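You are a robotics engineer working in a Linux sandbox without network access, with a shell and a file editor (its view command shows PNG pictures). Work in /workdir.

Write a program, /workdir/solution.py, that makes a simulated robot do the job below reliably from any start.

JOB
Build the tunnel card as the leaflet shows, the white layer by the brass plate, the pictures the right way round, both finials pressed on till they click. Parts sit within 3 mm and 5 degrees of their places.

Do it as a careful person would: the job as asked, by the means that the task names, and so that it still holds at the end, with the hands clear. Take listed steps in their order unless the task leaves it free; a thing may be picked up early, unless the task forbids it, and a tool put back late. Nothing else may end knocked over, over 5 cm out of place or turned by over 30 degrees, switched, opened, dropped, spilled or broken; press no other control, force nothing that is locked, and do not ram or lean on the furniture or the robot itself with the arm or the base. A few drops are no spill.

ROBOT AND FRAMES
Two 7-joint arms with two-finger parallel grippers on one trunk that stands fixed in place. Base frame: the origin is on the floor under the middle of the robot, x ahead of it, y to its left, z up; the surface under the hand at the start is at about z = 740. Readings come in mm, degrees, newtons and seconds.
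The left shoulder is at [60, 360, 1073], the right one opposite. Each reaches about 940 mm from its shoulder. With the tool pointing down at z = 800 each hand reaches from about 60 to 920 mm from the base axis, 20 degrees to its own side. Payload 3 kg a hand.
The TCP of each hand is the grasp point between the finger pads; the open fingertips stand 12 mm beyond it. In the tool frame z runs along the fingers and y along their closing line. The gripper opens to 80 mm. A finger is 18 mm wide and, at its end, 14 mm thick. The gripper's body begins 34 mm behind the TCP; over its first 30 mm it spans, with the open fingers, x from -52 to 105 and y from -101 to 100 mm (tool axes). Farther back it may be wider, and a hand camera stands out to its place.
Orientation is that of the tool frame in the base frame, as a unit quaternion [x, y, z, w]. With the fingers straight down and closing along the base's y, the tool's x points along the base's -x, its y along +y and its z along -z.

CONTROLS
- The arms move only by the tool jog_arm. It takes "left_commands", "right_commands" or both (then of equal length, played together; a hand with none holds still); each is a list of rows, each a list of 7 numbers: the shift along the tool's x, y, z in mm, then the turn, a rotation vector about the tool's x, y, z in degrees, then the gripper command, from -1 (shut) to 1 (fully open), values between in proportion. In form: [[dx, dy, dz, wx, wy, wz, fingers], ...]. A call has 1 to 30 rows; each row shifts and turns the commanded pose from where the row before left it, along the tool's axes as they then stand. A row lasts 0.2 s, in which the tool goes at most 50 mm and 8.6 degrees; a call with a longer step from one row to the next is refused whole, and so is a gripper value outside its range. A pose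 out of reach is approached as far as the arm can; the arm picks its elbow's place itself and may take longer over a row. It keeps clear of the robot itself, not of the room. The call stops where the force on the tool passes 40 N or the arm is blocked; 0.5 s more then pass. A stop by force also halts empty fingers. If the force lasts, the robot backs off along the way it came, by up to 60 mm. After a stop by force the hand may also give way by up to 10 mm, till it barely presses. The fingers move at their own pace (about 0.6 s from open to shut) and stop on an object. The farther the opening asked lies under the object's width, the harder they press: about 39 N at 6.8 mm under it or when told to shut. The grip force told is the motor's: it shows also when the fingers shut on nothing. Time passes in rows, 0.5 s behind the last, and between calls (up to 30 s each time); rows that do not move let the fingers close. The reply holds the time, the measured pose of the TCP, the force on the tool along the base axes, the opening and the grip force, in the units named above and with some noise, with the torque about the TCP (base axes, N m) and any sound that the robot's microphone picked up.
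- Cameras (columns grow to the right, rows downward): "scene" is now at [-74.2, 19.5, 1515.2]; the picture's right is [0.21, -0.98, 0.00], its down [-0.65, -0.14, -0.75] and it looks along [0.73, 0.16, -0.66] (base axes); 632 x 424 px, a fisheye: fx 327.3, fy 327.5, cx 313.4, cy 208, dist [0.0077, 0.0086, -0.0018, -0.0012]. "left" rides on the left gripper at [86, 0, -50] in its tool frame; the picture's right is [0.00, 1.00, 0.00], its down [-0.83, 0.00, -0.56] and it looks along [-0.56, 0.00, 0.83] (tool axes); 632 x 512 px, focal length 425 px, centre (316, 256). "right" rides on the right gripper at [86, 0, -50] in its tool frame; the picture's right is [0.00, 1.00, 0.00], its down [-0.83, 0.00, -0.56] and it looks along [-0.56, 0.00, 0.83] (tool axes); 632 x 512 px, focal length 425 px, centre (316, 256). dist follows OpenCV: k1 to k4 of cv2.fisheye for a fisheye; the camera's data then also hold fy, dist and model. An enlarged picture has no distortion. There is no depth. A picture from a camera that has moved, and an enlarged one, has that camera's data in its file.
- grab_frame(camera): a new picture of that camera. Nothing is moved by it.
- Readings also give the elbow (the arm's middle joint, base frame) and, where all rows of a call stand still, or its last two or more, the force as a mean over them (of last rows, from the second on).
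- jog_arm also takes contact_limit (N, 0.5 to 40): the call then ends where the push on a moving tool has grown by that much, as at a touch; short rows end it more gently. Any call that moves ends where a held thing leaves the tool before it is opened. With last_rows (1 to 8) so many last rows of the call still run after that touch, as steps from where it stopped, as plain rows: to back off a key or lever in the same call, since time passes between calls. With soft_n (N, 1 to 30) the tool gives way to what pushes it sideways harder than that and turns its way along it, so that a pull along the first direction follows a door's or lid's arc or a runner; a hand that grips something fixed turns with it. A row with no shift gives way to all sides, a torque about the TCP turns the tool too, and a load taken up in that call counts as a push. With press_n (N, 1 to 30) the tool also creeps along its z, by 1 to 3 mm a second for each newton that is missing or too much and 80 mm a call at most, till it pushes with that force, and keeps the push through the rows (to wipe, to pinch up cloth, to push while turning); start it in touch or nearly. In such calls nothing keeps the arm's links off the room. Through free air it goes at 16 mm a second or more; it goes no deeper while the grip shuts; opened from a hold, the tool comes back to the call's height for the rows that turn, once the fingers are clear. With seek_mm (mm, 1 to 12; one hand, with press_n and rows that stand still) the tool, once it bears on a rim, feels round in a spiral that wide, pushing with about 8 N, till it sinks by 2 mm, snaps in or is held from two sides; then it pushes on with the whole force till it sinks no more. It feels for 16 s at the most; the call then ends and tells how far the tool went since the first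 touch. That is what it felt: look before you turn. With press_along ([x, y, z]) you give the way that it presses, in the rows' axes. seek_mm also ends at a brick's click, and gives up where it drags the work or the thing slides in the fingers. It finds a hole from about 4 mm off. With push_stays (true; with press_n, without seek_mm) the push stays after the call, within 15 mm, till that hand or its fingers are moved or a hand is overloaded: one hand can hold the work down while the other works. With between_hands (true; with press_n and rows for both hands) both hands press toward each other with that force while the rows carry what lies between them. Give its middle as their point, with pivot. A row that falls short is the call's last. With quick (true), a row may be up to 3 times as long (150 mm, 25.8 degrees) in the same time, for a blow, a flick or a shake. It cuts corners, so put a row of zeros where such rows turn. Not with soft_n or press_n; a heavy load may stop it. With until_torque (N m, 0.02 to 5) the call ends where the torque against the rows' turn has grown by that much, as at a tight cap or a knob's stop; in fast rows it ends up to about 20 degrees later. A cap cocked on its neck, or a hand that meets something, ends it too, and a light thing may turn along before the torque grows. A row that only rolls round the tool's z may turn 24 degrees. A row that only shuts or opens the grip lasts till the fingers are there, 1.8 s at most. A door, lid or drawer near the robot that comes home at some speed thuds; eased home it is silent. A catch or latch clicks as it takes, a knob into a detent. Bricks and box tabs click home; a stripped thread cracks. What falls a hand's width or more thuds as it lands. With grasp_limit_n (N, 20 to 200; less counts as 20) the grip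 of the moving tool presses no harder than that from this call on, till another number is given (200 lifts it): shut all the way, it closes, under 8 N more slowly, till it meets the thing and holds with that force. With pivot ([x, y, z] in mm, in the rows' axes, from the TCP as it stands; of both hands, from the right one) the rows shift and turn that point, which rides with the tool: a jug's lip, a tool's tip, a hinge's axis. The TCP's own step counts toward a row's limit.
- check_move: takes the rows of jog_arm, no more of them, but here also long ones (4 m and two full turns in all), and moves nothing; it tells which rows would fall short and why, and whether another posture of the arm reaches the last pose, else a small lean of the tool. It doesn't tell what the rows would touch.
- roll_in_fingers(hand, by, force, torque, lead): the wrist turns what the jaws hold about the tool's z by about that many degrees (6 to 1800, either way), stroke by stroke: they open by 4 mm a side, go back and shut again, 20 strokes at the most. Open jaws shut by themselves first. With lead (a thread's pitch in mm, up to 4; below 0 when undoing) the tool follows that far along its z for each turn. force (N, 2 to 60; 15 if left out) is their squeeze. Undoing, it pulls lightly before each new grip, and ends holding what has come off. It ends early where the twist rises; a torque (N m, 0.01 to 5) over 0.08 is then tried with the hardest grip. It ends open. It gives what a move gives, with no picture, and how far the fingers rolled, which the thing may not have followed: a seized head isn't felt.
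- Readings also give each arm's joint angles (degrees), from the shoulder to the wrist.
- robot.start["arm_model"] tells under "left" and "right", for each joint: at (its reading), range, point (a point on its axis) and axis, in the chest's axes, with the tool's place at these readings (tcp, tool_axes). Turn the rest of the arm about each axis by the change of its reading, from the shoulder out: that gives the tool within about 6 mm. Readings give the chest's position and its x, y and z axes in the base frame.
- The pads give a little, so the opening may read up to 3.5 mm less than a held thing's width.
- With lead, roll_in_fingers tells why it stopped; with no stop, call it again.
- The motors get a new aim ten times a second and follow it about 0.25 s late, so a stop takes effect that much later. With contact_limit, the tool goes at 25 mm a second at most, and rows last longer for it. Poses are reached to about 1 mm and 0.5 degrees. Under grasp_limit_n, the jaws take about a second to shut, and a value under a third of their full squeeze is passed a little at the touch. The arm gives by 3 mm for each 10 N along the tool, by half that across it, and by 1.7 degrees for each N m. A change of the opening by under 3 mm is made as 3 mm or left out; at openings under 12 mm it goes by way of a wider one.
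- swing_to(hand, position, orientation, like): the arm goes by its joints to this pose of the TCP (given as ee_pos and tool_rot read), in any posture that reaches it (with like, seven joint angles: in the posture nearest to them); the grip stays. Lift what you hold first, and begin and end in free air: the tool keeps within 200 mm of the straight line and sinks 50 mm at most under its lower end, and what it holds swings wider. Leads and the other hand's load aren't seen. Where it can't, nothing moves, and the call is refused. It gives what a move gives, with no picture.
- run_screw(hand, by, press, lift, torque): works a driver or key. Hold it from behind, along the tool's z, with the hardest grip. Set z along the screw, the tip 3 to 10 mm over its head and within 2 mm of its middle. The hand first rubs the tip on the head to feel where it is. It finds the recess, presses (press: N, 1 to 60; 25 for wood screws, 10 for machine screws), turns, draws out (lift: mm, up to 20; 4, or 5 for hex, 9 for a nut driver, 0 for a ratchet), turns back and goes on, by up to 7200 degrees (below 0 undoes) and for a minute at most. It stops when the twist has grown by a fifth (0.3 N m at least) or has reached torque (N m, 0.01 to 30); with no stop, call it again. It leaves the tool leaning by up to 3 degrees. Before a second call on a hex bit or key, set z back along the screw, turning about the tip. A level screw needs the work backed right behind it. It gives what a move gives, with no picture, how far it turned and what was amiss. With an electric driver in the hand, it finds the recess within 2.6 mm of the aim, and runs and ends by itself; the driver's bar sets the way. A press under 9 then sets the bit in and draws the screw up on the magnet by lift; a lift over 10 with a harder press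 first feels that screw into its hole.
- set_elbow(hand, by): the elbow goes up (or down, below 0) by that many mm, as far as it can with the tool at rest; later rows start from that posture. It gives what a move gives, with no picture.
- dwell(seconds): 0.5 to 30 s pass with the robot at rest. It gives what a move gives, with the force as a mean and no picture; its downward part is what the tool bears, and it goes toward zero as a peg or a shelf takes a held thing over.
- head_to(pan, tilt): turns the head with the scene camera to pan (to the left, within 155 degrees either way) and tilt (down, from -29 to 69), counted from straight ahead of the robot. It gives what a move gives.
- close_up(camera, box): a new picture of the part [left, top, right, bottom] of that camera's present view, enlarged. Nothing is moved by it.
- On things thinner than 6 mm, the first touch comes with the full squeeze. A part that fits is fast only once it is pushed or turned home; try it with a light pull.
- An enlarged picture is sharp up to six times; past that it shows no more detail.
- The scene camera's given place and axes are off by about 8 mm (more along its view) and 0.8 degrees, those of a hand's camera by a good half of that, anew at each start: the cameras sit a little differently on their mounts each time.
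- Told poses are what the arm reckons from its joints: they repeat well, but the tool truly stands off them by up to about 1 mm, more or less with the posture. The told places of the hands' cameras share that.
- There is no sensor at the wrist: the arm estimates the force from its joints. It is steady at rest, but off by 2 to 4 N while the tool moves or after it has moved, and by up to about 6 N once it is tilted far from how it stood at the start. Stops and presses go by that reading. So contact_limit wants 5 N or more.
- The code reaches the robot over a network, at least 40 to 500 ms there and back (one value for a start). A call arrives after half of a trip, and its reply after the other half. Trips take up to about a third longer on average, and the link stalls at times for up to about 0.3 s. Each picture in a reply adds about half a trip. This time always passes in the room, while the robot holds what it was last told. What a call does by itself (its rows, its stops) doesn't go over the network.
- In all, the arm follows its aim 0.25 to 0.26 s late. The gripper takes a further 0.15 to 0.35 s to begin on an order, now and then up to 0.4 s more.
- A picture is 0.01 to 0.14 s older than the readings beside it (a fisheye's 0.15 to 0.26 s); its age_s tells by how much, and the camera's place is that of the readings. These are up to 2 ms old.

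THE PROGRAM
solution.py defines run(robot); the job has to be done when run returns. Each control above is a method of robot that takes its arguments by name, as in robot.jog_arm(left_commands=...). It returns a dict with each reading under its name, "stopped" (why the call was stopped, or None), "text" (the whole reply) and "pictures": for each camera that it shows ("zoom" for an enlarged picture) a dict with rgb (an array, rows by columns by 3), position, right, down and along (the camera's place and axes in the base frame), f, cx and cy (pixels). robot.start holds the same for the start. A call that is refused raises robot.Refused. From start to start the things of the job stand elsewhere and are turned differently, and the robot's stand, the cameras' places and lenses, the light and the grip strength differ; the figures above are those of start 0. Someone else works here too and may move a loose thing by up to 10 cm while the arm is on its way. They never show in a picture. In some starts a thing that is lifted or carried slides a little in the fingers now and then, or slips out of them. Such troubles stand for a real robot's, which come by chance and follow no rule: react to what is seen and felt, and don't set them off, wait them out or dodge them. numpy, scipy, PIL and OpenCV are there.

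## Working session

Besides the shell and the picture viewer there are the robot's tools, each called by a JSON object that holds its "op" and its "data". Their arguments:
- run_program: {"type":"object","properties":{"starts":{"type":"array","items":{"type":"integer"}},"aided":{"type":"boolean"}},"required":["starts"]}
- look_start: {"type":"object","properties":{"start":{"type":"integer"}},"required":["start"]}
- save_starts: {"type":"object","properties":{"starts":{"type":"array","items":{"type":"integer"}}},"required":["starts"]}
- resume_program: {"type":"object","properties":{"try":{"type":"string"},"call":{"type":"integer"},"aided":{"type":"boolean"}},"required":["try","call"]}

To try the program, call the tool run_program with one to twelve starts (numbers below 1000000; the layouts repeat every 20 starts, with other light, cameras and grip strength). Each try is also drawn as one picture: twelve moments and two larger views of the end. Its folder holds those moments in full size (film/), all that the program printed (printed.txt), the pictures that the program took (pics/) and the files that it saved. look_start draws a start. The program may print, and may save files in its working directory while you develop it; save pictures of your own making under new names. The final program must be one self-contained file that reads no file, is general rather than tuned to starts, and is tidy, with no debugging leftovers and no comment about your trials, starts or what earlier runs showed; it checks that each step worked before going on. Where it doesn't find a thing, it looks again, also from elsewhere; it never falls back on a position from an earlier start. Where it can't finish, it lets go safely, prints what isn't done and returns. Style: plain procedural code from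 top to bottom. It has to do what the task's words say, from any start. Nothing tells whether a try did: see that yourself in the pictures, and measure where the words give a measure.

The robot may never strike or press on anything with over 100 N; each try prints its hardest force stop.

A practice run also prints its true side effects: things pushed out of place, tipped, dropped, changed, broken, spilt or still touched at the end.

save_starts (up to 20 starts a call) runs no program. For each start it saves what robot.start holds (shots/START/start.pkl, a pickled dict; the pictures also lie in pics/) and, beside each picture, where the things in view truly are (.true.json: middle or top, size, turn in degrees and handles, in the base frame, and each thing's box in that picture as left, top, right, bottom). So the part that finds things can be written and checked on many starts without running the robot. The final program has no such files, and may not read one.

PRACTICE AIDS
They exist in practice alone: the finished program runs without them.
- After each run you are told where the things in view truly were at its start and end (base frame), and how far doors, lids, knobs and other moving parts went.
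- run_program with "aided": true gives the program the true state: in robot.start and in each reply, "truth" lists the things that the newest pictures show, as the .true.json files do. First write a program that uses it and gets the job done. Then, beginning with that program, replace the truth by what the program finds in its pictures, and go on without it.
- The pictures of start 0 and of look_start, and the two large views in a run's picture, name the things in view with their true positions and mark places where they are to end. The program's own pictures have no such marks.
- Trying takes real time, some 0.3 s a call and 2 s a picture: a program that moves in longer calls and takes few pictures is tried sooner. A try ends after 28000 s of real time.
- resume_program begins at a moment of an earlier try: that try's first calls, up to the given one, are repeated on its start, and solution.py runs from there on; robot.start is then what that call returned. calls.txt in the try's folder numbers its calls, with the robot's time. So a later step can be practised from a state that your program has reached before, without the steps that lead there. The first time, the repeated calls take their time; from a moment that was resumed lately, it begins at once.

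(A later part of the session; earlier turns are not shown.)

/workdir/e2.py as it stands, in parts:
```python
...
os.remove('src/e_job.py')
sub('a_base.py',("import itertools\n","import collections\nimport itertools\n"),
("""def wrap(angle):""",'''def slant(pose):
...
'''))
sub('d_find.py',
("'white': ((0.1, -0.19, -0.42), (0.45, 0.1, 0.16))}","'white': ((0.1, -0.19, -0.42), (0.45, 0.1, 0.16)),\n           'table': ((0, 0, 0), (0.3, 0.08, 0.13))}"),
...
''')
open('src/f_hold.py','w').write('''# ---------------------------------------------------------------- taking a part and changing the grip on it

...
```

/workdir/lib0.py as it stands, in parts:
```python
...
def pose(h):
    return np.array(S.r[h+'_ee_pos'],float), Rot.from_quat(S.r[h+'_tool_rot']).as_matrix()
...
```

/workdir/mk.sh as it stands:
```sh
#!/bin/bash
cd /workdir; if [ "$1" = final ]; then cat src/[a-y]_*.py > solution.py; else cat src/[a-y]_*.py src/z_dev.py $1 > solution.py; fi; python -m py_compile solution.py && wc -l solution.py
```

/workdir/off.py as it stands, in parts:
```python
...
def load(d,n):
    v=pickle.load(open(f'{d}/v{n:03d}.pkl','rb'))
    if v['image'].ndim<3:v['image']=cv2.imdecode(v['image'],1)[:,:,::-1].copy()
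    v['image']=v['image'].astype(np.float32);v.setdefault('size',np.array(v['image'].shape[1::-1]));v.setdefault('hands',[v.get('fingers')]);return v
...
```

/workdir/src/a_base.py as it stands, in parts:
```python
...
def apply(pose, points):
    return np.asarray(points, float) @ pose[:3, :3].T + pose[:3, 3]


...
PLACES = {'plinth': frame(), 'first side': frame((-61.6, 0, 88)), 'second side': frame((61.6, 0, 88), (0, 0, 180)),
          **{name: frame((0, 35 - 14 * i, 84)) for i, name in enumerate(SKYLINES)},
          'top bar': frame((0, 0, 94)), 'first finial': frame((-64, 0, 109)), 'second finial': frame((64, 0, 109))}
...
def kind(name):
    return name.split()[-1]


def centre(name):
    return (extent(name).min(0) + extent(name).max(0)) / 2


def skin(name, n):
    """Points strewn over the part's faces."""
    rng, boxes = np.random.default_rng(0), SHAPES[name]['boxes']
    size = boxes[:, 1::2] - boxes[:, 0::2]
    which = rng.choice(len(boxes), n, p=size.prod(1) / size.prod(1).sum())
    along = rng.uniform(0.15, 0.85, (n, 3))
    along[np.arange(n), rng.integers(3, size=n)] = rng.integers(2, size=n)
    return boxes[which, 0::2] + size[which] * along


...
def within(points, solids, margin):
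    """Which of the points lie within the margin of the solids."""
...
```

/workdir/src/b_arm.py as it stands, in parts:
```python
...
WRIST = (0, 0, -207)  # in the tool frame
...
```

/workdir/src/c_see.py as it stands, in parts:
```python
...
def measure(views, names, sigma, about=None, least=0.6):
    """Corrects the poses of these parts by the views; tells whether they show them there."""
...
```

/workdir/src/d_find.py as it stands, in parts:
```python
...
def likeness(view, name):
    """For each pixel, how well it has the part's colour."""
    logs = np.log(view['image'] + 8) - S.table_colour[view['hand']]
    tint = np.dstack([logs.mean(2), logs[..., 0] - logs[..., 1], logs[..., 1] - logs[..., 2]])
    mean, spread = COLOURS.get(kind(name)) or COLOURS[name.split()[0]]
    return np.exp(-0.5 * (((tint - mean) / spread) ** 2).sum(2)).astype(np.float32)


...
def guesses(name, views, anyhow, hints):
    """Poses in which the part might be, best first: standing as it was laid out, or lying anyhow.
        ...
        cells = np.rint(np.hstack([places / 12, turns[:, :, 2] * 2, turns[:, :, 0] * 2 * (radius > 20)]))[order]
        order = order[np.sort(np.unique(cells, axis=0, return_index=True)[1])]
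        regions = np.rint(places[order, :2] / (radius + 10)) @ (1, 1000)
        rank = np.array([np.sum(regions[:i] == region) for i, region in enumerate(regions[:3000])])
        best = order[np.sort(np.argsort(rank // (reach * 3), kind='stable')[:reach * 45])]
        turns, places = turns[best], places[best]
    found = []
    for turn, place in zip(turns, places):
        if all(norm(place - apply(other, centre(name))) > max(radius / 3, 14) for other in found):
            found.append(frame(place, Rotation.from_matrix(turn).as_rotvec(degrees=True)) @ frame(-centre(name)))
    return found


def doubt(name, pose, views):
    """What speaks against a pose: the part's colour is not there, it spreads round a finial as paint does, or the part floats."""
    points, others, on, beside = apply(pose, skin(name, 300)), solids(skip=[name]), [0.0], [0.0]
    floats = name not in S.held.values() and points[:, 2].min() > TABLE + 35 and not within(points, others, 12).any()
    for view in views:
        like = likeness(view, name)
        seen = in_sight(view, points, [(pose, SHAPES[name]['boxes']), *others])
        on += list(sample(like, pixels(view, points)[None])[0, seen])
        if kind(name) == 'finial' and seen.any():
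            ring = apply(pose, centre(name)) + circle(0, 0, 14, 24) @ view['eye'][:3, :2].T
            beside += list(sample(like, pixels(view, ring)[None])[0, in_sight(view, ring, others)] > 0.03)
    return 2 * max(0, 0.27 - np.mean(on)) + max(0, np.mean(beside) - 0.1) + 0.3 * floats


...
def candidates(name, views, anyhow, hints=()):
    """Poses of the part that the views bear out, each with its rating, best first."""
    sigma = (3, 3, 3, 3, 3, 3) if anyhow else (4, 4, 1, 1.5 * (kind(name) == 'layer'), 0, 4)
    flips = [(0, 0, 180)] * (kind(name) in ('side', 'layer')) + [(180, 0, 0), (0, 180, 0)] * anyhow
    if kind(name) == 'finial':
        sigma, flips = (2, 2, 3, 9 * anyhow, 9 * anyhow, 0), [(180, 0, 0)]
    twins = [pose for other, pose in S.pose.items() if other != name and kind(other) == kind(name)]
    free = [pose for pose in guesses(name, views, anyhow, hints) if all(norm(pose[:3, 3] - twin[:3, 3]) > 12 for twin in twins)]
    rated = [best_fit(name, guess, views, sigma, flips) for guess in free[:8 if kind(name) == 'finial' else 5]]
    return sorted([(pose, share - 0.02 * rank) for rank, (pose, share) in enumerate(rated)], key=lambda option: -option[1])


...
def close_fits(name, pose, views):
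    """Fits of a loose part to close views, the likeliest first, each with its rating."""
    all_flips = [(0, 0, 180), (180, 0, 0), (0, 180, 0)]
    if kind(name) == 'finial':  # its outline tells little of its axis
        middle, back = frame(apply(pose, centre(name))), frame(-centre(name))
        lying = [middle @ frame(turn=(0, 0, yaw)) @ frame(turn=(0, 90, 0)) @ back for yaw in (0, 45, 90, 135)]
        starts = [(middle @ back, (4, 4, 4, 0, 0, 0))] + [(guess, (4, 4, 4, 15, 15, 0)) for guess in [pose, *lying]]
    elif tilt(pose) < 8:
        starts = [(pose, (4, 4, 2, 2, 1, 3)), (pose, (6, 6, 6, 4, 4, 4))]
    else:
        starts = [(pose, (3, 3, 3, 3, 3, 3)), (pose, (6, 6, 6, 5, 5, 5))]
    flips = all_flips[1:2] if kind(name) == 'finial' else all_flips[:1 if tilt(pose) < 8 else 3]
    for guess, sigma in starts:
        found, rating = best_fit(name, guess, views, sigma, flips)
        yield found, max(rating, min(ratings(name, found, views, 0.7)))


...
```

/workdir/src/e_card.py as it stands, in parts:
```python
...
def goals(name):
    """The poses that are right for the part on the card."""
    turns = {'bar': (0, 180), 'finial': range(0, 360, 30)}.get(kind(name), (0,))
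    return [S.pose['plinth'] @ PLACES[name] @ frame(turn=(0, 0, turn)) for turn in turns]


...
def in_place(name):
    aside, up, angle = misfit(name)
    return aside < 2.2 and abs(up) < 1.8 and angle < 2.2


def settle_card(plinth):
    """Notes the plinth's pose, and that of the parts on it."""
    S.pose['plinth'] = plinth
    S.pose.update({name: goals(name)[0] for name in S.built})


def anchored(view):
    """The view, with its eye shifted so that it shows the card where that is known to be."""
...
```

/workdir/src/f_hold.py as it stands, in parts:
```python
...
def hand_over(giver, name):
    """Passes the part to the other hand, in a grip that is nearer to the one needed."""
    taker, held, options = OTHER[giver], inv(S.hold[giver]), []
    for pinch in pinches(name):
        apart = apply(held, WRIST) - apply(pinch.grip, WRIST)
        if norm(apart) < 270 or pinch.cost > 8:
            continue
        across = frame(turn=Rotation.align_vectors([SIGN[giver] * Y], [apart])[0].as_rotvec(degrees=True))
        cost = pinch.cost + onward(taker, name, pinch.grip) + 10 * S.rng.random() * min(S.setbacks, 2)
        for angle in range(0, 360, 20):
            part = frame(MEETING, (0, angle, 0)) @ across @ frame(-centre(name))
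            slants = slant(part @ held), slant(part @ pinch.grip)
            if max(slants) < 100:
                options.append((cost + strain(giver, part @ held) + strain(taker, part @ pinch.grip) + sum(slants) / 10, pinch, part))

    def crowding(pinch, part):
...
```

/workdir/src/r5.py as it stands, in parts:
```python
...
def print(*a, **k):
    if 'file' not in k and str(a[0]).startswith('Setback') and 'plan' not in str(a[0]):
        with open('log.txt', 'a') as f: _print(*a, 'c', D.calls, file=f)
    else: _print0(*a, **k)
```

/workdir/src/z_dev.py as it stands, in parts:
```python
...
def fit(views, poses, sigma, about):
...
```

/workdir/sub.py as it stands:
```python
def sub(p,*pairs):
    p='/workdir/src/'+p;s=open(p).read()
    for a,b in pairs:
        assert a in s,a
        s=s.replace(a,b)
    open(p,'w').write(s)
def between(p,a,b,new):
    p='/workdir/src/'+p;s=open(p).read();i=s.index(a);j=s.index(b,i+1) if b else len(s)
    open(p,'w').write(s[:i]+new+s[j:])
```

View /workdir/v/m.png

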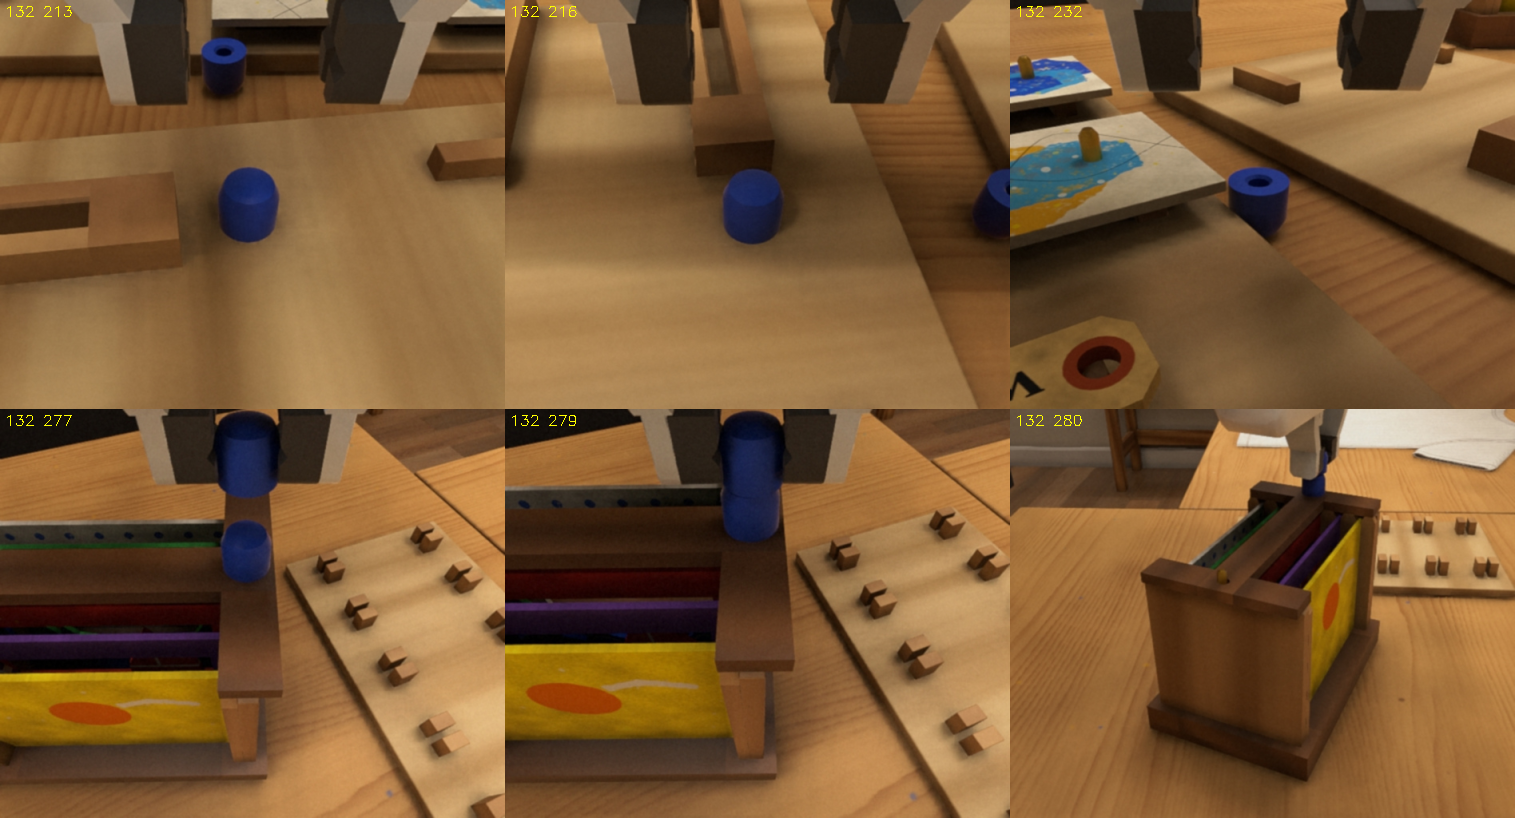

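```bash
cd /workdir; ./mk.sh final; cat off.py; python - <<'E'
import pickle,json,glob
import numpy as np
v=pickle.load(open('runs/024_start132/v001.pkl','rb'))
seen={}
for n in range(1,9):
    for t in pickle.load(open(f'runs/024_start132/v{n:03d}.pkl','rb'))['truth']: seen[t['name']]=t
for k,t in seen.items(): print(k,t.get('centre'),t.get('size'),t.get('yaw'),t.get('tilt'))
st=sorted(glob.glob('runs/024_start132/s0*.pkl'));print(st)
S=pickle.load(open(st[0],'rb'))
np.set_printoptions(precision=1,suppress=True)
for p,b in S['holders']: print(p[:3,3],np.degrees(np.arctan2(p[1,0],p[0,0])).round(),len(b))
print({k:p[:3,3] for k,p in S['pose'].items()})
E
```

```text
1491 solution.py
import pickle,importlib,sys,numpy as np,cv2
import solution as s
from solution import *
np.set_printoptions(precision=2,suppress=True,linewidth=200)
def V(run,n):
    import glob
    v=pickle.load(open(glob.glob(f'/workdir/runs/{run:03d}_*/v{n:03d}.pkl')[0],'rb'));v['image']=v['image'].astype(np.float32);S.pose=dict(v['poses']);return v
def overlay(v,poses):
    im=np.clip(v['image'],0,255).astype(np.uint8)[:,:,::-1].copy();pieces=visible_pieces(v,poses,solids(skip=poses))
    if len(pieces):
        pts,nn,w=nearest_edges(v,pieces,3);uv=pixels(v,pieces).mean(1);ok=(w>0)&(abs(((pts-uv)*nn).sum(1))<1.5)
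        for p,o in zip(uv,ok): cv2.circle(im,(int(p[0]),int(p[1])),2,(0,255,0) if o else (255,0,255),-1)
    return im
import glob,time
def load(d,n):
    v=pickle.load(open(f'{d}/v{n:03d}.pkl','rb'))
    if v['image'].ndim<3:v['image']=cv2.imdecode(v['image'],1)[:,:,::-1].copy()
    v['image']=v['image'].astype(np.float32);v.setdefault('size',np.array(v['image'].shape[1::-1]));v.setdefault('hands',[v.get('fingers')]);return v
def calibrated(d,ns):
    cal={}
    for n in range(13,40):
        try:v=load(d,n)
        except: break
        cal[v['hand']]=inv(v['told'])@v['eye']
    vs=[load(d,n) for n in ns]
    for v in vs:v['eye']=v['told']@cal[v['hand']]
    return vs
exec(open('/workdir/src/z_dev.py').read().split('def truth_pose')[1].split('def from_truth')[0].join(['def truth_pose','']))
def truths(ts):
    P={}
    for t in ts:
        n=mine(t)
        if n in('side','finial'):n=('second ' if 'first '+n in P else 'first ')+n
        if n:P[n]=truth_pose(t)
    return P
def surveyed(k):
    d=glob.glob(f'/workdir/runs/01[23]_start{k}')[0];cal,pl,ts=pickle.load(open(d+'/cal.pkl','rb'))
    vs=[load(d,n) for n in range(1,17)]
    for v in vs:v['eye']=v['told']@cal[v['hand']]
    return vs,truths(ts),pl
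KS=[k for k in range(20,40) if k!=30]
S.rng=np.random.default_rng(0)
tunnel card plinth [583.0, -25.0, 750.0] [146.0, 105.0, 20.0] -112.0 0
yellow sky layer [635.0, 161.0, 791.0] [120.0, 3.0, 84.0] -92.0 0
purple cliff layer [761.0, 156.0, 791.0] [120.0, 3.0, 84.0] -92.0 0
red boat layer [551.0, 164.0, 791.0] [120.0, 3.0, 84.0] -92.0 0
blue wave layer [677.0, 159.0, 791.0] [120.0, 3.0, 84.0] -92.0 0
green dune layer [595.0, 162.0, 791.0] [120.0, 3.0, 84.0] -92.0 2
white window layer [717.0, 158.0, 791.0] [120.0, 3.0, 84.0] -92.0 3
grooved side [782.0, -264.0, 806.0] [11.0, 92.0, 113.0] -84.0 0
top bar [633.0, -240.0, 760.0] [146.0, 88.0, 6.0] -84.0 0
blue finial [718.0, -347.0, 747.0] [16.0, 16.0, 15.0] -98.0 180
number nine card [608.0, -515.0, 762.0] [88.0, 56.0, 11.0] -90.0 0
number five card [608.0, -403.0, 762.0] [88.0, 56.0, 11.0] -90.0 0
number three card [694.0, -515.0, 762.0] [88.0, 56.0, 11.0] -90.0 0
number eight card [694.0, -403.0, 762.0] [88.0, 56.0, 11.0] -90.0 0
layer stand [656.0, 160.0, 751.0] [136.0, 250.0, 23.0] -92.0 0
hand-printed t-shirt [736.0, 661.0, 742.0] None None None
frame rest [710.0, -232.0, 750.0] [168.0, 250.0, 21.0] -84.0 0
['runs/024_start132/s0037.pkl', 'runs/024_start132/s0051.pkl', 'runs/024_start132/s0097.pkl', 'runs/024_start132/s0104.pkl', 'runs/024_start132/s0143.pkl', 'runs/024_start132/s0191.pkl', 'runs/024_start132/s0198.pkl', 'runs/024_start132/s0224.pkl', 'runs/024_start132/s0250.pkl', 'runs/024_start132/s0266.pkl', 'runs/024_start132/s0303.pkl', 'runs/024_start132/s0309.pkl', 'runs/024_start132/s0342.pkl', 'runs/024_start132/s0358.pkl', 'runs/024_start132/s0413.pkl', 'runs/024_start132/s0420.pkl', 'runs/024_start132/s0436.pkl', 'runs/024_start132/s0469.pkl', 'runs/024_start132/s0477.pkl', 'runs/024_start132/s0524.pkl', 'runs/024_start132/s0551.pkl',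 'runs/024_start132/s0562.pkl', 'runs/024_start132/s0577.pkl', 'runs/024_start132/s0583.pkl', 'runs/024_start132/s0618.pkl', 'runs/024_start132/s0632.pkl', 'runs/024_start132/s0697.pkl', 'runs/024_start132/s0705.pkl', 'runs/024_start132/s0772.pkl', 'runs/024_start132/s0811.pkl', 'runs/024_start132/s0861.pkl']
[ 774.3 -186.   847.8] -84.0 2
[ 774.  -186.   848.1] -84.0 2
[634.6 160.9 832.7] -91.0 3
[762.9 157.1 831. ] -91.0 3
[550.7 164.2 833. ] -92.0 3
[677.8 159.5 831.9] -91.0 3
[595.2 163.  833. ] -92.0 3
[714.  158.9 832.4] -92.0 3
[ 632.  -240.8  762.4] -84.0 3
{'plinth': array([582.5, -25. , 760. ]), 'first side': array([ 774.3, -186. ,  847.8]), 'second side': array([ 774. , -186. ,  848.1]), 'yellow layer': array([634.6, 160.9, 832.7]), 'purple layer': array([762.9, 157.1, 831. ]), 'red layer': array([550.7, 164.2, 833. ]), 'blue layer': array([677.8, 159.5, 831.9]), 'green layer': array([595.2, 163. , 833. ]), 'white layer': array([714. , 158.9, 832.4]), 'top bar': array([ 632. , -240.8,  762.4]), 'first finial': array([ 711.6, -275.5,  763.3]), 'second finial': array([ 715.7, -348.7,  740.5])}
```

```bash
cd /workdir; cp -r src bak/src_0250; python - <<'E'
from sub import *
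sub('a_base.py',('''def skin(name, n):
    """Points strewn over the part's faces."""''','''def skin(name, n, inside=False):
    """Points strewn over the part's faces, or through it."""'''),
('''    along[np.arange(n), rng.integers(3, size=n)] = rng.integers(2, size=n)
''','''    if not inside:
        along[np.arange(n), rng.integers(3, size=n)] = rng.integers(2, size=n)
'''))
sub('d_find.py',('''    """What speaks against a pose: the part's colour is not there, it spreads round a finial as paint does, or the part floats."""
''','''    """What speaks against a pose.

    The part's colour is not there, or spreads round a finial as paint does; the part floats, or lies inside another.
    """
'''),
('''    for view in views:
        like = likeness(view, name)
''','''    overlap = within(apply(pose, skin(name, 300, inside=True)), others, 0).mean()
    for view in views:
        like = likeness(view, name)
'''),
('''+ 0.3 * floats
''','''+ 0.3 * floats + 2 * max(0, overlap - 0.15)
'''),
('''    twins = [pose for other, pose in S.pose.items() if other != name and kind(other) == kind(name)]
    free = [pose for pose in guesses(name, views, anyhow, hints) if all(norm(pose[:3, 3] - twin[:3, 3]) > 12 for twin in twins)]
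''','''    twins = [pose for other, pose in S.pose.items() if other != name and kind(other) == kind(name)]
    free = [pose for pose in guesses(name, views, anyhow, hints) if all(apart(name, pose, twin) > 10 for twin in twins)]
'''),
('''norm(place - apply(other, centre(name))) > max''','''norm(place - apply(other, centre(name))) > max'''),
('''    flips = all_flips[1:2] if''','''    if apart(name, pose, goals(name)[0]) < 16:
        starts.insert(0, (goals(name)[0], (1, 1, 3, 0.5, 1, 0.5)))
    flips = all_flips[1:2] if'''))
sub('a_base.py',('''def skin(''','''def apart(name, a, b):
    """How far the part's centre lies apart in two poses."""
    return norm(apply(a, centre(name)) - apply(b, centre(name)))


def skin('''))
sub('f_hold.py',('apart = apply(held, WRIST)','wrists = apply(held, WRIST)'),('norm(apart) < 270','norm(wrists) < 270'),('[apart])[0]','[wrists])[0]'))
E
./mk.sh final
cat > t27.py <<'E'
from off import *
import re
for d in sorted(glob.glob('runs/02[14]*')):
    L=open(d+'/log.txt').read().split('\n')
    for i,l in enumerate(L):
        if l.startswith('  audit'):
            m=next((re.search(r'v\[(\d+), (\d+), (\d+)\]',x) for x in L[i+1:i+3] if re.search(r'v\[(\d+), (\d+), (\d+)\]',x)),None)
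            if not m: continue
            c=int(re.search(r' c (\d+)',l).group(1))
            vars(S).update(pickle.load(open(f'{d}/s{c:04d}.pkl','rb')))
            vs=[load(d,int(n)) for n in m.groups()]
            try:
                measure(vs,S.built,(5,5,.4,0,0,3),least=.6); settle_card(S.pose['plinth']); vs=[anchored(v) for v in vs]
            except Setback: print('x'); continue
            out=[]
            nxt=[n for n in PLACES if n not in S.built][:1]
            for n in S.built[:0:-1]+nxt:
                g=goals(n)[0]
                mo,sh=fit(vs,{n:g},(1,1,2,.5,1,.5),g); old=S.pose.get(n); S.pose[n]=mo@g
                out.append(f"{'NEXT ' if n in nxt else ''}{n[:1]}{kind(n)[:1]} {sh:.2f}-{doubt(n,mo@g,vs):.2f}{'' if in_place(n) else '!'}")
                S.pose[n]=g
            print(d[-3:],c,' '.join(out),flush=True)
E
timeout 560 python t27.py
```

```text
1503 solution.py
108 177 yl 0.98-0.00 ss 0.93-0.00 fs 0.94-0.00 NEXT pl 0.34-0.52!
108 263 rl 0.95-0.00 pl 0.90-0.00 yl 0.95-0.00 ss 0.94-0.00 fs 0.94-0.00 NEXT bl 0.47-0.52
108 357 bl 0.90-0.00 rl 0.89-0.00 pl 0.90-0.00 yl 0.96-0.00 ss 0.95-0.00 fs 0.94-0.00 NEXT gl 0.51-0.53!
108 491 tb 0.95-0.00 wl 0.98-0.00 gl 0.85-0.00 bl 0.68-0.04 rl 1.00-0.48 pl 1.00-0.00 yl 0.93-0.03 ss 0.90-0.00 fs 0.84-0.00 NEXT ff 0.42-0.54
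108 676 sf 0.95-0.00 tb 0.98-0.00 wl 0.94-0.00 gl 0.92-0.00 bl 0.80-0.00 rl 0.00-0.41 pl 0.96-0.00 yl 0.96-0.00 ss 0.87-0.00 fs 0.85-0.00 NEXT ff 0.28-0.54!
109 107 ss 0.96-0.00 fs 0.94-0.00 NEXT yl 0.18-0.47
109 223 pl 0.91-0.00 yl 0.90-0.00 ss 0.97-0.00 fs 0.96-0.00 NEXT rl 0.45-0.49!
109 363 gl 0.96-0.00 bl 0.90-0.00 rl 0.95-0.00 pl 0.99-0.00 yl 0.96-0.08 ss 0.95-0.00 fs 0.96-0.00 NEXT wl 0.56-0.44!
109 533 tb 0.97-0.00 gl 0.92-0.00 bl 0.83-0.00 rl 0.79-0.12 pl 0.94-0.00 yl 0.97-0.00 ss 0.94-0.00 fs 1.00-0.00 NEXT wl 0.46-0.48!
109 656 tb 0.94-0.00 gl 0.96-0.00 bl 0.90-0.00 rl 0.85-0.29! pl 0.95-0.00 yl 0.97-0.14 ss 0.92-0.00 fs 0.98-0.00 NEXT wl 0.56-0.45!
109 702 sf 0.95-0.00 tb 0.98-0.00 gl 0.98-0.00 bl 0.85-0.00 rl 0.90-0.22 pl 0.93-0.00 yl 0.98-0.00 ss 0.91-0.00 fs 0.94-0.00 NEXT wl 0.57-0.39!
110 197 pl 0.96-0.00 yl 0.99-0.00 ss 0.94-0.00 fs 0.88-0.00 NEXT rl 0.49-0.31!
110 277 pl 0.97-0.00 yl 1.00-0.15 ss 0.91-0.00 fs 0.56-0.00 NEXT rl 0.53-0.34!
x
110 418 pl 0.94-0.00 yl 0.97-0.00 ss 0.51-0.00! fs 0.51-0.00 NEXT rl 0.43-0.00!
111 146 ss 0.96-0.00 fs 0.95-0.00 NEXT yl 0.29-0.43
111 288 bl 0.93-0.00 rl 0.97-0.00 pl 0.90-0.00 ss 0.95-0.00 fs 0.95-0.00 NEXT yl 0.57-0.51!
111 373 bl 0.97-0.00 rl 0.91-0.00 pl 0.92-0.00 ss 0.95-0.00 fs 0.94-0.00 NEXT yl 0.55-0.50!
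x
112 166 yl 0.97-0.00 ss 0.97-0.00 fs 0.96-0.00 NEXT pl 0.41-0.52!
112 326 bl 0.96-0.00 rl 0.95-0.00 pl 0.94-0.00 yl 0.99-0.00 ss 0.95-0.00 fs 0.94-0.00 NEXT gl 0.56-0.53
112 444 gl 0.95-0.00 bl 0.91-0.00 rl 0.98-0.00 pl 0.95-0.00 yl 0.99-0.00 ss 0.94-0.00 fs 0.96-0.00 NEXT wl 0.63-0.49
112 515 tb 0.97-0.00 gl 0.96-0.00 bl 0.82-0.00 rl 1.00-0.19 pl 0.99-0.00 yl 1.00-0.00 ss 0.94-0.00 fs 0.90-0.00 NEXT wl 0.54-0.49
112 542 tb 0.97-0.00 gl 0.99-0.00 bl 0.86-0.00 rl 0.95-0.20 pl 1.00-0.00 yl 1.00-0.00 ss 0.95-0.00 fs 0.93-0.00 NEXT wl 0.54-0.50
112 660 sf 0.97-0.00 tb 0.97-0.00 gl 0.96-0.00 bl 0.97-0.00 rl 0.92-0.18 pl 0.95-0.00 yl 1.00-0.00 ss 0.93-0.00 fs 0.90-0.00 NEXT wl 0.66-0.49
113 162 yl 0.96-0.00 ss 0.93-0.00 fs 0.95-0.00 NEXT pl 0.54-0.51!
113 217 yl 0.97-0.00 ss 0.93-0.00 fs 0.96-0.00 NEXT pl 0.44-0.52
113 395 bl 0.84-0.00 rl 0.94-0.00 yl 0.97-0.00 ss 0.93-0.00 fs 0.92-0.00 NEXT pl 0.72-0.51!
113 483 bl 0.91-0.00 rl 0.86-0.00 yl 0.94-0.00 ss 0.85-0.04 fs 0.92-0.00 NEXT pl 0.69-0.52!
113 597 bl 0.84-0.19 rl 0.82-0.00 yl 0.92-0.00 ss 0.91-0.00 fs 0.89-0.00 NEXT pl 0.55-0.51!
114 296 gl 0.97-0.00 bl 0.98-0.00 rl 0.96-0.00 pl 0.90-0.00 yl 0.99-0.00 ss 0.95-0.00 fs 0.89-0.00 NEXT wl 0.41-0.81!
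114 407 tb 0.99-0.00 wl 1.00-0.00 gl 1.00-0.00 bl 0.97-0.00 rl 0.93-0.28 pl 0.91-0.00 yl 0.99-0.00 ss 0.97-0.00 fs 0.84-0.00 NEXT ff 0.44-0.54!
114 463 sf 0.99-0.00 tb 0.99-0.02 wl 1.00-0.00 gl 1.00-0.00 bl 1.00-0.00 rl 0.93-0.25 pl 0.99-0.00 yl 0.99-0.00 ss 0.98-0.00 fs 0.82-0.00 NEXT ff 0.37-0.54!
115 143 ss 0.97-0.00 fs 0.93-0.00 NEXT yl 0.39-0.45
115 246 rl 0.92-0.00 pl 0.90-0.00 ss 0.96-0.00 fs 0.96-0.00 NEXT yl 0.58-0.49
115 302 bl 0.93-0.00 rl 0.95-0.00 pl 0.97-0.00 ss 0.93-0.00 fs 0.94-0.00 NEXT yl 0.59-0.49
115 383 gl 0.94-0.00 bl 0.96-0.00 rl 0.97-0.00 pl 0.89-0.00 ss 0.92-0.00 fs 0.95-0.00 NEXT yl 0.59-0.49
115 438 gl 0.94-0.00 bl 0.93-0.00 rl 0.96-0.00 pl 0.86-0.00 ss 0.93-0.00 fs 0.94-0.00 NEXT yl 0.51-0.49
115 539 tb 0.97-0.00 gl 0.91-0.00 bl 0.92-0.00 rl 0.92-0.12 pl 0.96-0.00 ss 0.94-0.00 fs 0.89-0.00 NEXT yl 0.58-0.48
115 649 sf 0.99-0.00 ff 0.98-0.00 tb 0.97-0.00 gl 0.95-0.00 bl 0.90-0.00 rl 0.94-0.18 pl 0.96-0.00 ss 0.93-0.00 fs 0.88-0.00 NEXT yl 0.65-0.49
121 133 fs 0.89-0.00 NEXT ss 0.16-0.00
121 207 fs 0.92-0.00 NEXT ss 0.22-0.02
121 302 ss 0.97-0.00 fs 0.95-0.00 NEXT yl 0.33-0.43!
121 436 pl 0.93-0.00 yl 0.98-0.12 ss 0.97-0.00 fs 0.96-0.00 NEXT rl 0.51-0.50!
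121 516 rl 0.95-0.00 pl 0.81-0.00 yl 0.99-0.18 ss 0.95-0.00 fs 0.97-0.00 NEXT bl 0.50-0.53!
121 719 tb 0.96-0.00 wl 0.97-0.00 gl 0.99-0.00 bl 0.67-0.00 rl 0.89-0.20 pl 0.91-0.00 yl 0.99-0.10 ss 0.92-0.00 fs 0.94-0.00 NEXT ff 0.25-0.54!
121 781 ff 0.97-0.00 tb 0.96-0.00 wl 1.00-0.00 gl 0.99-0.00 bl 1.00-0.17 rl 0.97-0.19 pl 0.99-0.00 yl 0.99-0.00 ss 0.88-0.00 fs 0.92-0.00 NEXT sf 0.37-0.54!
121 845 ff 0.99-0.00 tb 0.95-0.00 wl 0.99-0.00 gl 1.00-0.00 bl 0.84-0.00 rl 0.94-0.12 pl 0.96-0.00 yl 0.98-0.00 ss 0.92-0.00 fs 0.89-0.00 NEXT sf 0.36-0.54!
121 866 ff 0.98-0.00 tb 0.97-0.00 wl 0.97-0.00 gl 0.98-0.00 bl 0.67-0.09 rl 0.93-0.17 pl 0.95-0.00 yl 0.99-0.09 ss 0.94-0.00 fs 0.95-0.00 NEXT sf 0.40-0.54!
122 133 fs 0.94-0.00 NEXT ss 0.27-0.18
122 263 yl 0.98-0.00 ss 0.95-0.00 fs 0.96-0.00 NEXT pl 0.51-0.49!
122 380 rl 0.94-0.00 pl 0.96-0.00 yl 0.99-0.00 ss 0.96-0.00 fs 0.94-0.00 NEXT bl 0.61-0.52!
122 482 bl 0.97-0.00 rl 0.85-0.00 pl 0.97-0.00 yl 0.99-0.00 ss 0.94-0.00 fs 0.92-0.00 NEXT gl 0.35-0.52
122 587 wl 0.99-0.00 gl 0.94-0.00 bl 0.89-0.00 rl 0.89-0.00 pl 0.94-0.00 yl 0.97-0.00 ss 0.96-0.00 fs 0.93-0.00 NEXT tb 0.48-0.22!
122 756 ff 0.93-0.00 tb 0.97-0.00 wl 1.00-0.00 gl 0.97-0.00 bl 0.00-0.20 rl 1.00-0.34 pl 0.98-0.00 yl 0.96-0.00 ss 0.93-0.00 fs 0.86-0.00 NEXT sf 0.34-0.54!
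x
x
x
x
x
x
x
123 120 fs 0.91-0.00 NEXT ss 0.20-0.12
123 212 ss 0.96-0.00 fs 0.94-0.00 NEXT yl 0.27-0.43
123 370 bl 0.92-0.00 rl 0.95-0.00 pl 0.96-0.00 yl 0.95-0.00 ss 0.96-0.00 fs 0.90-0.00 NEXT gl 0.48-0.53!
123 419 gl 0.92-0.00 bl 0.88-0.00 rl 0.95-0.00 pl 1.00-0.00 yl 0.97-0.00 ss 0.95-0.00 fs 0.91-0.00 NEXT wl 0.55-0.51
123 524 wl 0.96-0.00 gl 0.93-0.00 bl 0.82-0.00 rl 0.96-0.00 pl 0.97-0.00 yl 0.98-0.00 ss 0.95-0.00 fs 0.91-0.00 NEXT tb 0.45-0.38!
123 645 ff 0.96-0.00 tb 0.95-0.00 wl 0.94-0.00 gl 0.90-0.00 bl 0.68-0.00 rl 0.88-0.28 pl 0.96-0.00 yl 0.97-0.00 ss 0.86-0.00 fs 0.83-0.00 NEXT sf 0.28-0.54!
123 701 ff 0.96-0.00 tb 0.96-0.00 wl 0.99-0.00 gl 0.94-0.00 bl 0.89-0.00 rl 0.90-0.13 pl 0.96-0.00! yl 0.99-0.00 ss 0.91-0.00 fs 0.84-0.00 NEXT sf 0.21-0.54!
123 758 sf 0.95-0.00 ff 0.95-0.00 tb 0.96-0.00 wl 0.97-0.00 gl 0.95-0.00 bl 0.71-0.00 rl 0.85-0.27 pl 0.96-0.00 yl 0.97-0.00 ss 0.90-0.00 fs 0.85-0.00
124 86 NEXT fs 0.44-0.00
124 246 fs 0.97-0.00 NEXT ss 0.25-0.00
124 314 fs 0.96-0.00 NEXT ss 0.24-0.17
125 80 fs 0.95-0.00 NEXT ss 0.24-0.00
125 171 ss 0.95-0.00 fs 0.95-0.00 NEXT yl 0.32-0.45
125 222 yl 0.96-0.00 ss 0.95-0.00 fs 0.95-0.00 NEXT pl 0.42-0.53!
125 330 bl 0.93-0.00 rl 0.94-0.00 pl 0.85-0.00 yl 0.99-0.01 ss 0.94-0.00 fs 0.95-0.00 NEXT gl 0.59-0.53!
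125 390 bl 0.61-0.34 rl 0.91-0.00 pl 0.90-0.00 yl 0.75-0.41 ss 0.89-0.00 fs 0.82-0.00 NEXT gl 0.86-0.00
125 481 bl 0.62-0.48! rl 0.91-0.00 pl 0.73-0.00 ss 0.84-0.00 fs 0.95-0.00 NEXT yl 0.72-0.00
125 602 gl 0.94-0.00 bl 0.94-0.00 rl 0.84-0.00 pl 0.91-0.00 ss 0.91-0.00 fs 0.95-0.00 NEXT yl 0.93-0.12
125 696 wl 0.96-0.00 rl 0.79-0.00 gl 0.91-0.00 bl 0.97-0.00 pl 0.96-0.00 ss 0.91-0.00 fs 0.94-0.00 NEXT yl 0.92-0.20
125 747 tb 0.96-0.00 wl 1.00-0.00 rl 0.00-0.31 gl 0.94-0.00 bl 0.94-0.07 pl 0.91-0.00 ss 0.85-0.00 fs 0.89-0.00 NEXT yl 0.95-0.13
125 813 ff 0.96-0.00 tb 0.95-0.00 wl 0.96-0.00 rl 0.00-0.43 gl 0.92-0.00 bl 0.98-0.08 pl 0.96-0.00 ss 0.77-0.00 fs 0.88-0.00 NEXT yl 0.90-0.09
125 848 sf 0.96-0.00 ff 0.96-0.00 tb 0.94-0.00 wl 0.93-0.00 rl 0.00-0.45 gl 0.93-0.00 bl 1.00-0.07 pl 0.97-0.00 ss 0.79-0.00 fs 0.81-0.00 NEXT yl 0.97-0.17
132 97 fs 0.94-0.00 NEXT ss 0.20-0.17
132 191 ss 0.95-0.00 fs 0.96-0.00 NEXT yl 0.29-0.43
132 303 rl 0.92-0.00 pl 0.93-0.00 yl 0.98-0.05 ss 0.96-0.00 fs 0.92-0.00 NEXT bl 0.55-0.53
132 413 gl 0.97-0.00 bl 0.91-0.00 rl 0.97-0.00 pl 0.89-0.00 yl 0.99-0.00 ss 0.96-0.00 fs 0.91-0.00 NEXT wl 0.68-0.49!
132 469 gl 0.94-0.00 bl 0.93-0.00 rl 0.96-0.00 pl 0.93-0.00 yl 0.99-0.00 ss 0.97-0.00 fs 0.93-0.00 NEXT wl 0.60-0.49
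132 577 tb 0.92-0.00 wl 0.96-0.00 gl 0.98-0.00 bl 0.89-0.06 rl 0.79-0.19! pl 1.00-0.00 yl 0.99-0.00 ss 0.93-0.00 fs 0.79-0.00 NEXT ff 0.94-0.00
132 697 tb 0.94-0.00 wl 0.99-0.00 gl 0.97-0.00 bl 0.85-0.07 rl 1.00-0.29 pl 1.00-0.00 yl 1.00-0.00 ss 0.95-0.00 fs 0.81-0.00 NEXT ff 0.94-0.00
132 861 sf 0.99-0.00 tb 0.96-0.00 wl 0.94-0.00 gl 0.94-0.00 bl 0.87-0.04 rl 0.97-0.27 pl 0.99-0.00 yl 0.99-0.00 ss 0.89-0.00 fs 0.83-0.00 NEXT ff 0.30-0.54!
```

```bash
cd /workdir; awk '$2>=205 && $2<=247' runs/024_start124/jog.txt | sed 's/  */ /g' | cut -c1-150; echo;  awk '$2>=108 && $2<=150' runs/024_start124/jog.txt | sed 's/  */ /g' | cut -c1-110; python - <<'E'
import pickle
s=pickle.load(open('/workdir/shots/0/start.pkl','rb'))
print(s['arm_model']['right']['range'],s['arm_model']['left']['range'])
E
```

```text
left 205 3 [ 576.1 112.2 796.7 -66.4 -167.2 0.4] [ 10. 32. 14. 121. -15. 29. -7.] 229 [-0.1 -0.9 0.6] 74.1 None
left 206 6 [ 576. 111.7 774.5 -66.4 -167.2 0.4] [ 11. 34. 13. 120. -16. 27. -6.] 225 [-1.8 -1. -0.6] 74.1 None
left 207 4 [ 576. 111.8 774.4 -66.4 -167.2 0.4] [ 11. 34. 13. 120. -16. 27. -7.] 225 [-1.7 -0.9 -0.7] 59.3 None
left 208 5 [ 576.1 111.3 799.5 -66.4 -167.2 0.4] [ 10. 31. 14. 121. -15. 30. -7.] 229 [-0.2 -1. -1. ] 59.3 None
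left 209 12 [488.8 -0.3 989.6 47.3 173.6 0. ] [ 17. 8. 23. 122. -4. 51. 12.] 231 [-0.3 -1. -0.8] 59.3 None
right 211 15 [ 496.9 -270. 1175.1 -101.4 121.6 23.6] [ 8. -25. -5. 132. 25. 68. -85.] 286 [-1.4 0.8 1.4] 80.2 None
right 213 8 [ 623.6 -257.7 1173.6 -133.3 93.4 30.2] [ 11. 6. -9. 97. 25. 86. -112.] 132 [-1.6 -0.5 -1. ] 80.2 None
right 215 19 [ 520. -499.6 1038.8 0.4 -179.8 -0.5] [ -7. -9. -9. 134. -1. 56. -16.] 289 [-0.2 1.9 1. ] 80.2 None
left 216 12 [479.8 52. 966.4 105.7 121.7 -62.8] [ 3. 9. 22. 128. 47. 60. -88.] 275 [-1. -0.4 1.1] 59.3 None
right 217 4 [ 520. -499.4 1038.6 0.4 -179.7 -0.5] [ -7. -9. -9. 134. -1. 56. -16.] 288 [-1. 1.3 1. ] 30.4 None
right 218 27 [ 531.8 -127.8 1071.6 -123.2 14.5 27.7] [ 106. -40. -87. 128. 23. 54. -161.] 266 [ 0.2 -0.7 -1.5] 30.4 None
right 220 6 [ 510.5 -62.4 1031.3 -123. 14. 27.4] [ 117. -41. -92. 132. 26. 42. -163.] 285 [-1.3 -1.4 -0.3] 30.4 None
right 222 3 [ 504.9 -47.5 1021.4 -123. 14. 27.4] [ 120. -42. -93. 132. 26. 40. -164.] 287 [-2. -0.6 -0.1] 30.4 None
right 223 6 [ 499.9 -30.3 1010.2 -122.6 14.3 28.2] [ 124. -43. -95. 133. 27. 37. -164.] 287 [-0.6 0.2 -1.2] 30.4 None
right 224 4 [ 499.9 -30.4 1010.2 -122.8 14.3 28.1] [ 124. -43. -95. 133. 27. 37. -164.] 287 [-0.6 -0.2 -1.2] 10.6 None
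left 225 4 [479.5 51.8 966.6 105.7 121.7 -62.8] [ 3. 9. 22. 128. 47. 60. -87.] 276 [ 1. -1.1 1. ] 74.1 None
left 226 7 [ 522.1 121.3 1054.2 105.7 121.7 -62.8] [ -3. 4. 17. 120. 41. 76. -85.] 235 [ 0.3 -0.7 -0.9] 74.1 None
left 227 16 [ 519.6 500.2 1040.9 0.2 -180. -0. ] [-28. -10. 11. 134. 2. 55. -18.] 289 [-1.2 -1.3 0.3] 74.1 None
right 228 17 [ 557.3 78.7 983.3 -163.3 -46.5 15. ] [ 164. -73. -92. 88. -59. 87. -141.] 112 [-1.9 -0.6 1.3] 10.6 None
left 229 12 [ 454.4 297.1 1073.6 77.2 136. -17.5] [ 1. -34. 2. 155. 31. 48. -76.] 409 [-0.1 0.1 -1.8] 74.1 None
right 232 18 [ 557.7 78.9 976.2 -163.2 -47.8 14. ] [ 164. -75. -91. 89. -62. 87. -141.] 115 [-1.6 -0.6 0.4] 10.3 None
right 236 32 [ 563.9 77.6 967. -163.8 -47.9 12.9] [ 164. -77. -90. 88. -65. 88. -141.] 114 [-0.1 0. 0.1] 10.3 None
right 239 30 [ 563.9 77.6 967. -163.8 -47.9 12.9] [ 164. -77. -90. 88. -65. 88. -141.] 114 [-0.1 0.1 0. ] 10.3 None
right 242 30 [ 567.8 76.6 958.6 -164.2 -49.1 11.2] [ 164. -79. -90. 88. -68. 88. -141.] 116 [-1.8 0. 0.6] 10.3 None
right 245 63 [ 595.7 69.3 882.8 -167.2 -54.7 2.3] [ 164. -87. -91. 89. -83. 87. -144.] 120 [-2.5 -1.2 0.4] 10.3 None
right 246 2 [ 595.7 69.3 882.9 -167.2 -54.7 2.3] [ 164. -87. -91. 89. -83. 87. -144.] 120 [-2.5 -1.1 0.4] 10.3 None

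right 108 10 [ 306.3 -171.5 1222.1 -53.2 158.3 6.2] [ 2. -60. 21. 144. 24. 82. -23.] 345 [-0.2 1.4 3.1] 79.8 N
right 110 16 [ 521.6 -499.3 1040.4 0.2 179.8 0. ] [-29. -9. 12. 134. 2. 55. -18.] 289 [0.1 0.4 2.3] 79.8 None
left 111 10 [486. 50.7 966.9 105.9 -98.6 23.1] [ 34. 4. -6. 134. 55. 48. 82.] 308 [ 1. -1.7 0.2] 3.8 None
right 112 4 [ 521.6 -499. 1040.5 0.2 179.8 0. ] [-29. -9. 12. 134. 2. 55. -18.] 289 [ 0. -0.4 1.5] 29.3 None
right 113 26 [ 508.2 -145.3 1083.7 -121.8 20.3 19.9] [ 63. -13. -52. 135. 56. 63. -181.] 317 [-1.2 -2.1 -0.4] 
right 115 6 [ 502.7 -78.4 1039.4 -120.8 20.4 20.5] [ 68. -3. -50. 135. 70. 61. -188.] 323 [-1.8 -1.4 -0.1] 29.
right 117 3 [ 500.4 -63.2 1030.9 -121.2 20.7 20. ] [ 69. -1. -49. 135. 73. 59. -189.] 324 [-1. 0.2 0.2] 29.3 N
right 118 6 [ 497.6 -44.9 1019.2 -120.7 20.9 20.2] [ 70. 2. -48. 134. 77. 60. -190.] 323 [-0.7 -0.1 -0.4] 29.3
right 119 4 [ 497.6 -44.9 1019.2 -120.7 20.9 20.2] [ 70. 2. -48. 134. 77. 60. -190.] 323 [-0.7 0. -0.2] 9.9 No
left 120 4 [485.9 50.3 966.7 105.9 -98.6 23.1] [ 34. 4. -6. 134. 55. 48. 82.] 308 [ 1. -0.9 1.5] 18.6 None
left 121 7 [ 505. 121.4 1061.1 105.9 -98.6 23.1] [ 28. -6. -11. 131. 43. 62. 88.] 289 [1.1 0.2 1.1] 18.6 None
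left 122 17 [ 520.2 499.6 1039.1 0.2 179.9 0. ] [ 17. -11. -33. 134. -7. 55. -12.] 290 [ 0. -0.3 0.9] 18.6 Non
right 125 46 [ 490.6 -53.4 1001.6 -78.4 -78.4 -62.2] [100. 50. -88. 143. 123. 111. 49.] 359 [-0.8 -0.5 -0.6] 7
left 126 4 [ 519.8 499.9 1039.8 0. 179.9 -0.2] [-17. -9. 0. 134. 0. 55. -17.] 290 [-0.7 -1.5 -0.3] 29.6 None
left 127 19 [ 490.2 150.5 1017.9 81.9 -82.2 59.6] [ -7. -2. 12. 143. 82. 74. 41.] 375 [2.5 0.9 2.2] 29.6 None
left 129 6 [491.2 75.7 990.9 80.5 -81.2 61. ] [ -1. 4. 17. 141. 92. 67. 36.] 364 [0.6 0.5 2.2] 29.6 None
left 131 3 [489.7 59.7 984.9 80.9 -80.9 60.4] [ 0. 6. 18. 140. 94. 66. 36.] 360 [1.9 1.7 3.2] 29.6 None
left 132 6 [489.1 38.3 980.2 80.5 -81.7 60.3] [ 2. 7. 19. 138. 96. 63. 36.] 353 [1.3 1.1 3.1] 29.6 None
left 133 4 [489.6 38.5 980.2 80.6 -81.5 60.3] [ 2. 7. 19. 138. 96. 63. 36.] 353 [1. 1.2 2.8] 10.6 None
right 134 4 [ 490.6 -53.1 1001.6 -78.4 -78.5 -62.2] [100. 50. -88. 143. 123. 111. 49.] 358 [-2.2 0.3 -0.4] 23.
right 135 7 [ 490.7 -169.7 1027.4 -78.3 -78. -62.4] [ 88. 50. -96. 144. 108. 125. 43.] 375 [-1. 0.1 -0.1] 23.9
right 136 19 [ 520.1 -500.7 1040.4 0.2 180. -0.4] [ 71. 65. -107. 129. 60. 87. -60.] 289 [-0.5 0.6 1.2] 23.9 N
left 138 20 [664.6 25.6 878.4 -59.3 139.3 15.8] [ 37. 37. -3. 97. -39. 48. 108.] 135 [-1. -0.4 0.9] 10.6 None
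right 139 17 [ 659.3 -210.1 1018.3 -120. 107.3 26.9] [ -1. 15. 10. 109. 27. 59. -103.] 179 [-0.5 0.9 1.5] 23.9
left 142 5 [664.7 28. 857. -59.3 139.3 15.8] [ 37. 39. -4. 97. -40. 46. 109.] 135 [-2.3 -1.6 -0.7] 10.6 None
left 145 2 [665. 26.4 856.8 -59.9 139. 16. ] [ 37. 39. -4. 96. -39. 47. 109.] 133 [-1.3 0.9 -1.5] 10.6 None
left 148 10 [664.7 25.9 842.3 -60. 139.2 16.5] [ 36. 41. -2. 95. -41. 47. 110.] 131 [-0.6 1.5 1.1] 10.6 None
[[-164.0, 164.0], [-99.0, 99.0], [-164.0, 164.0], [6.0, 174.0], [-164.0, 164.0], [-33.0, 179.0], [-209.0, 119.0]] [[-164.0, 164.0], [-99.0, 99.0], [-164.0, 164.0], [6.0, 174.0], [-164.0, 164.0], [-33.0, 179.0], [-209.0, 119.0]]
```

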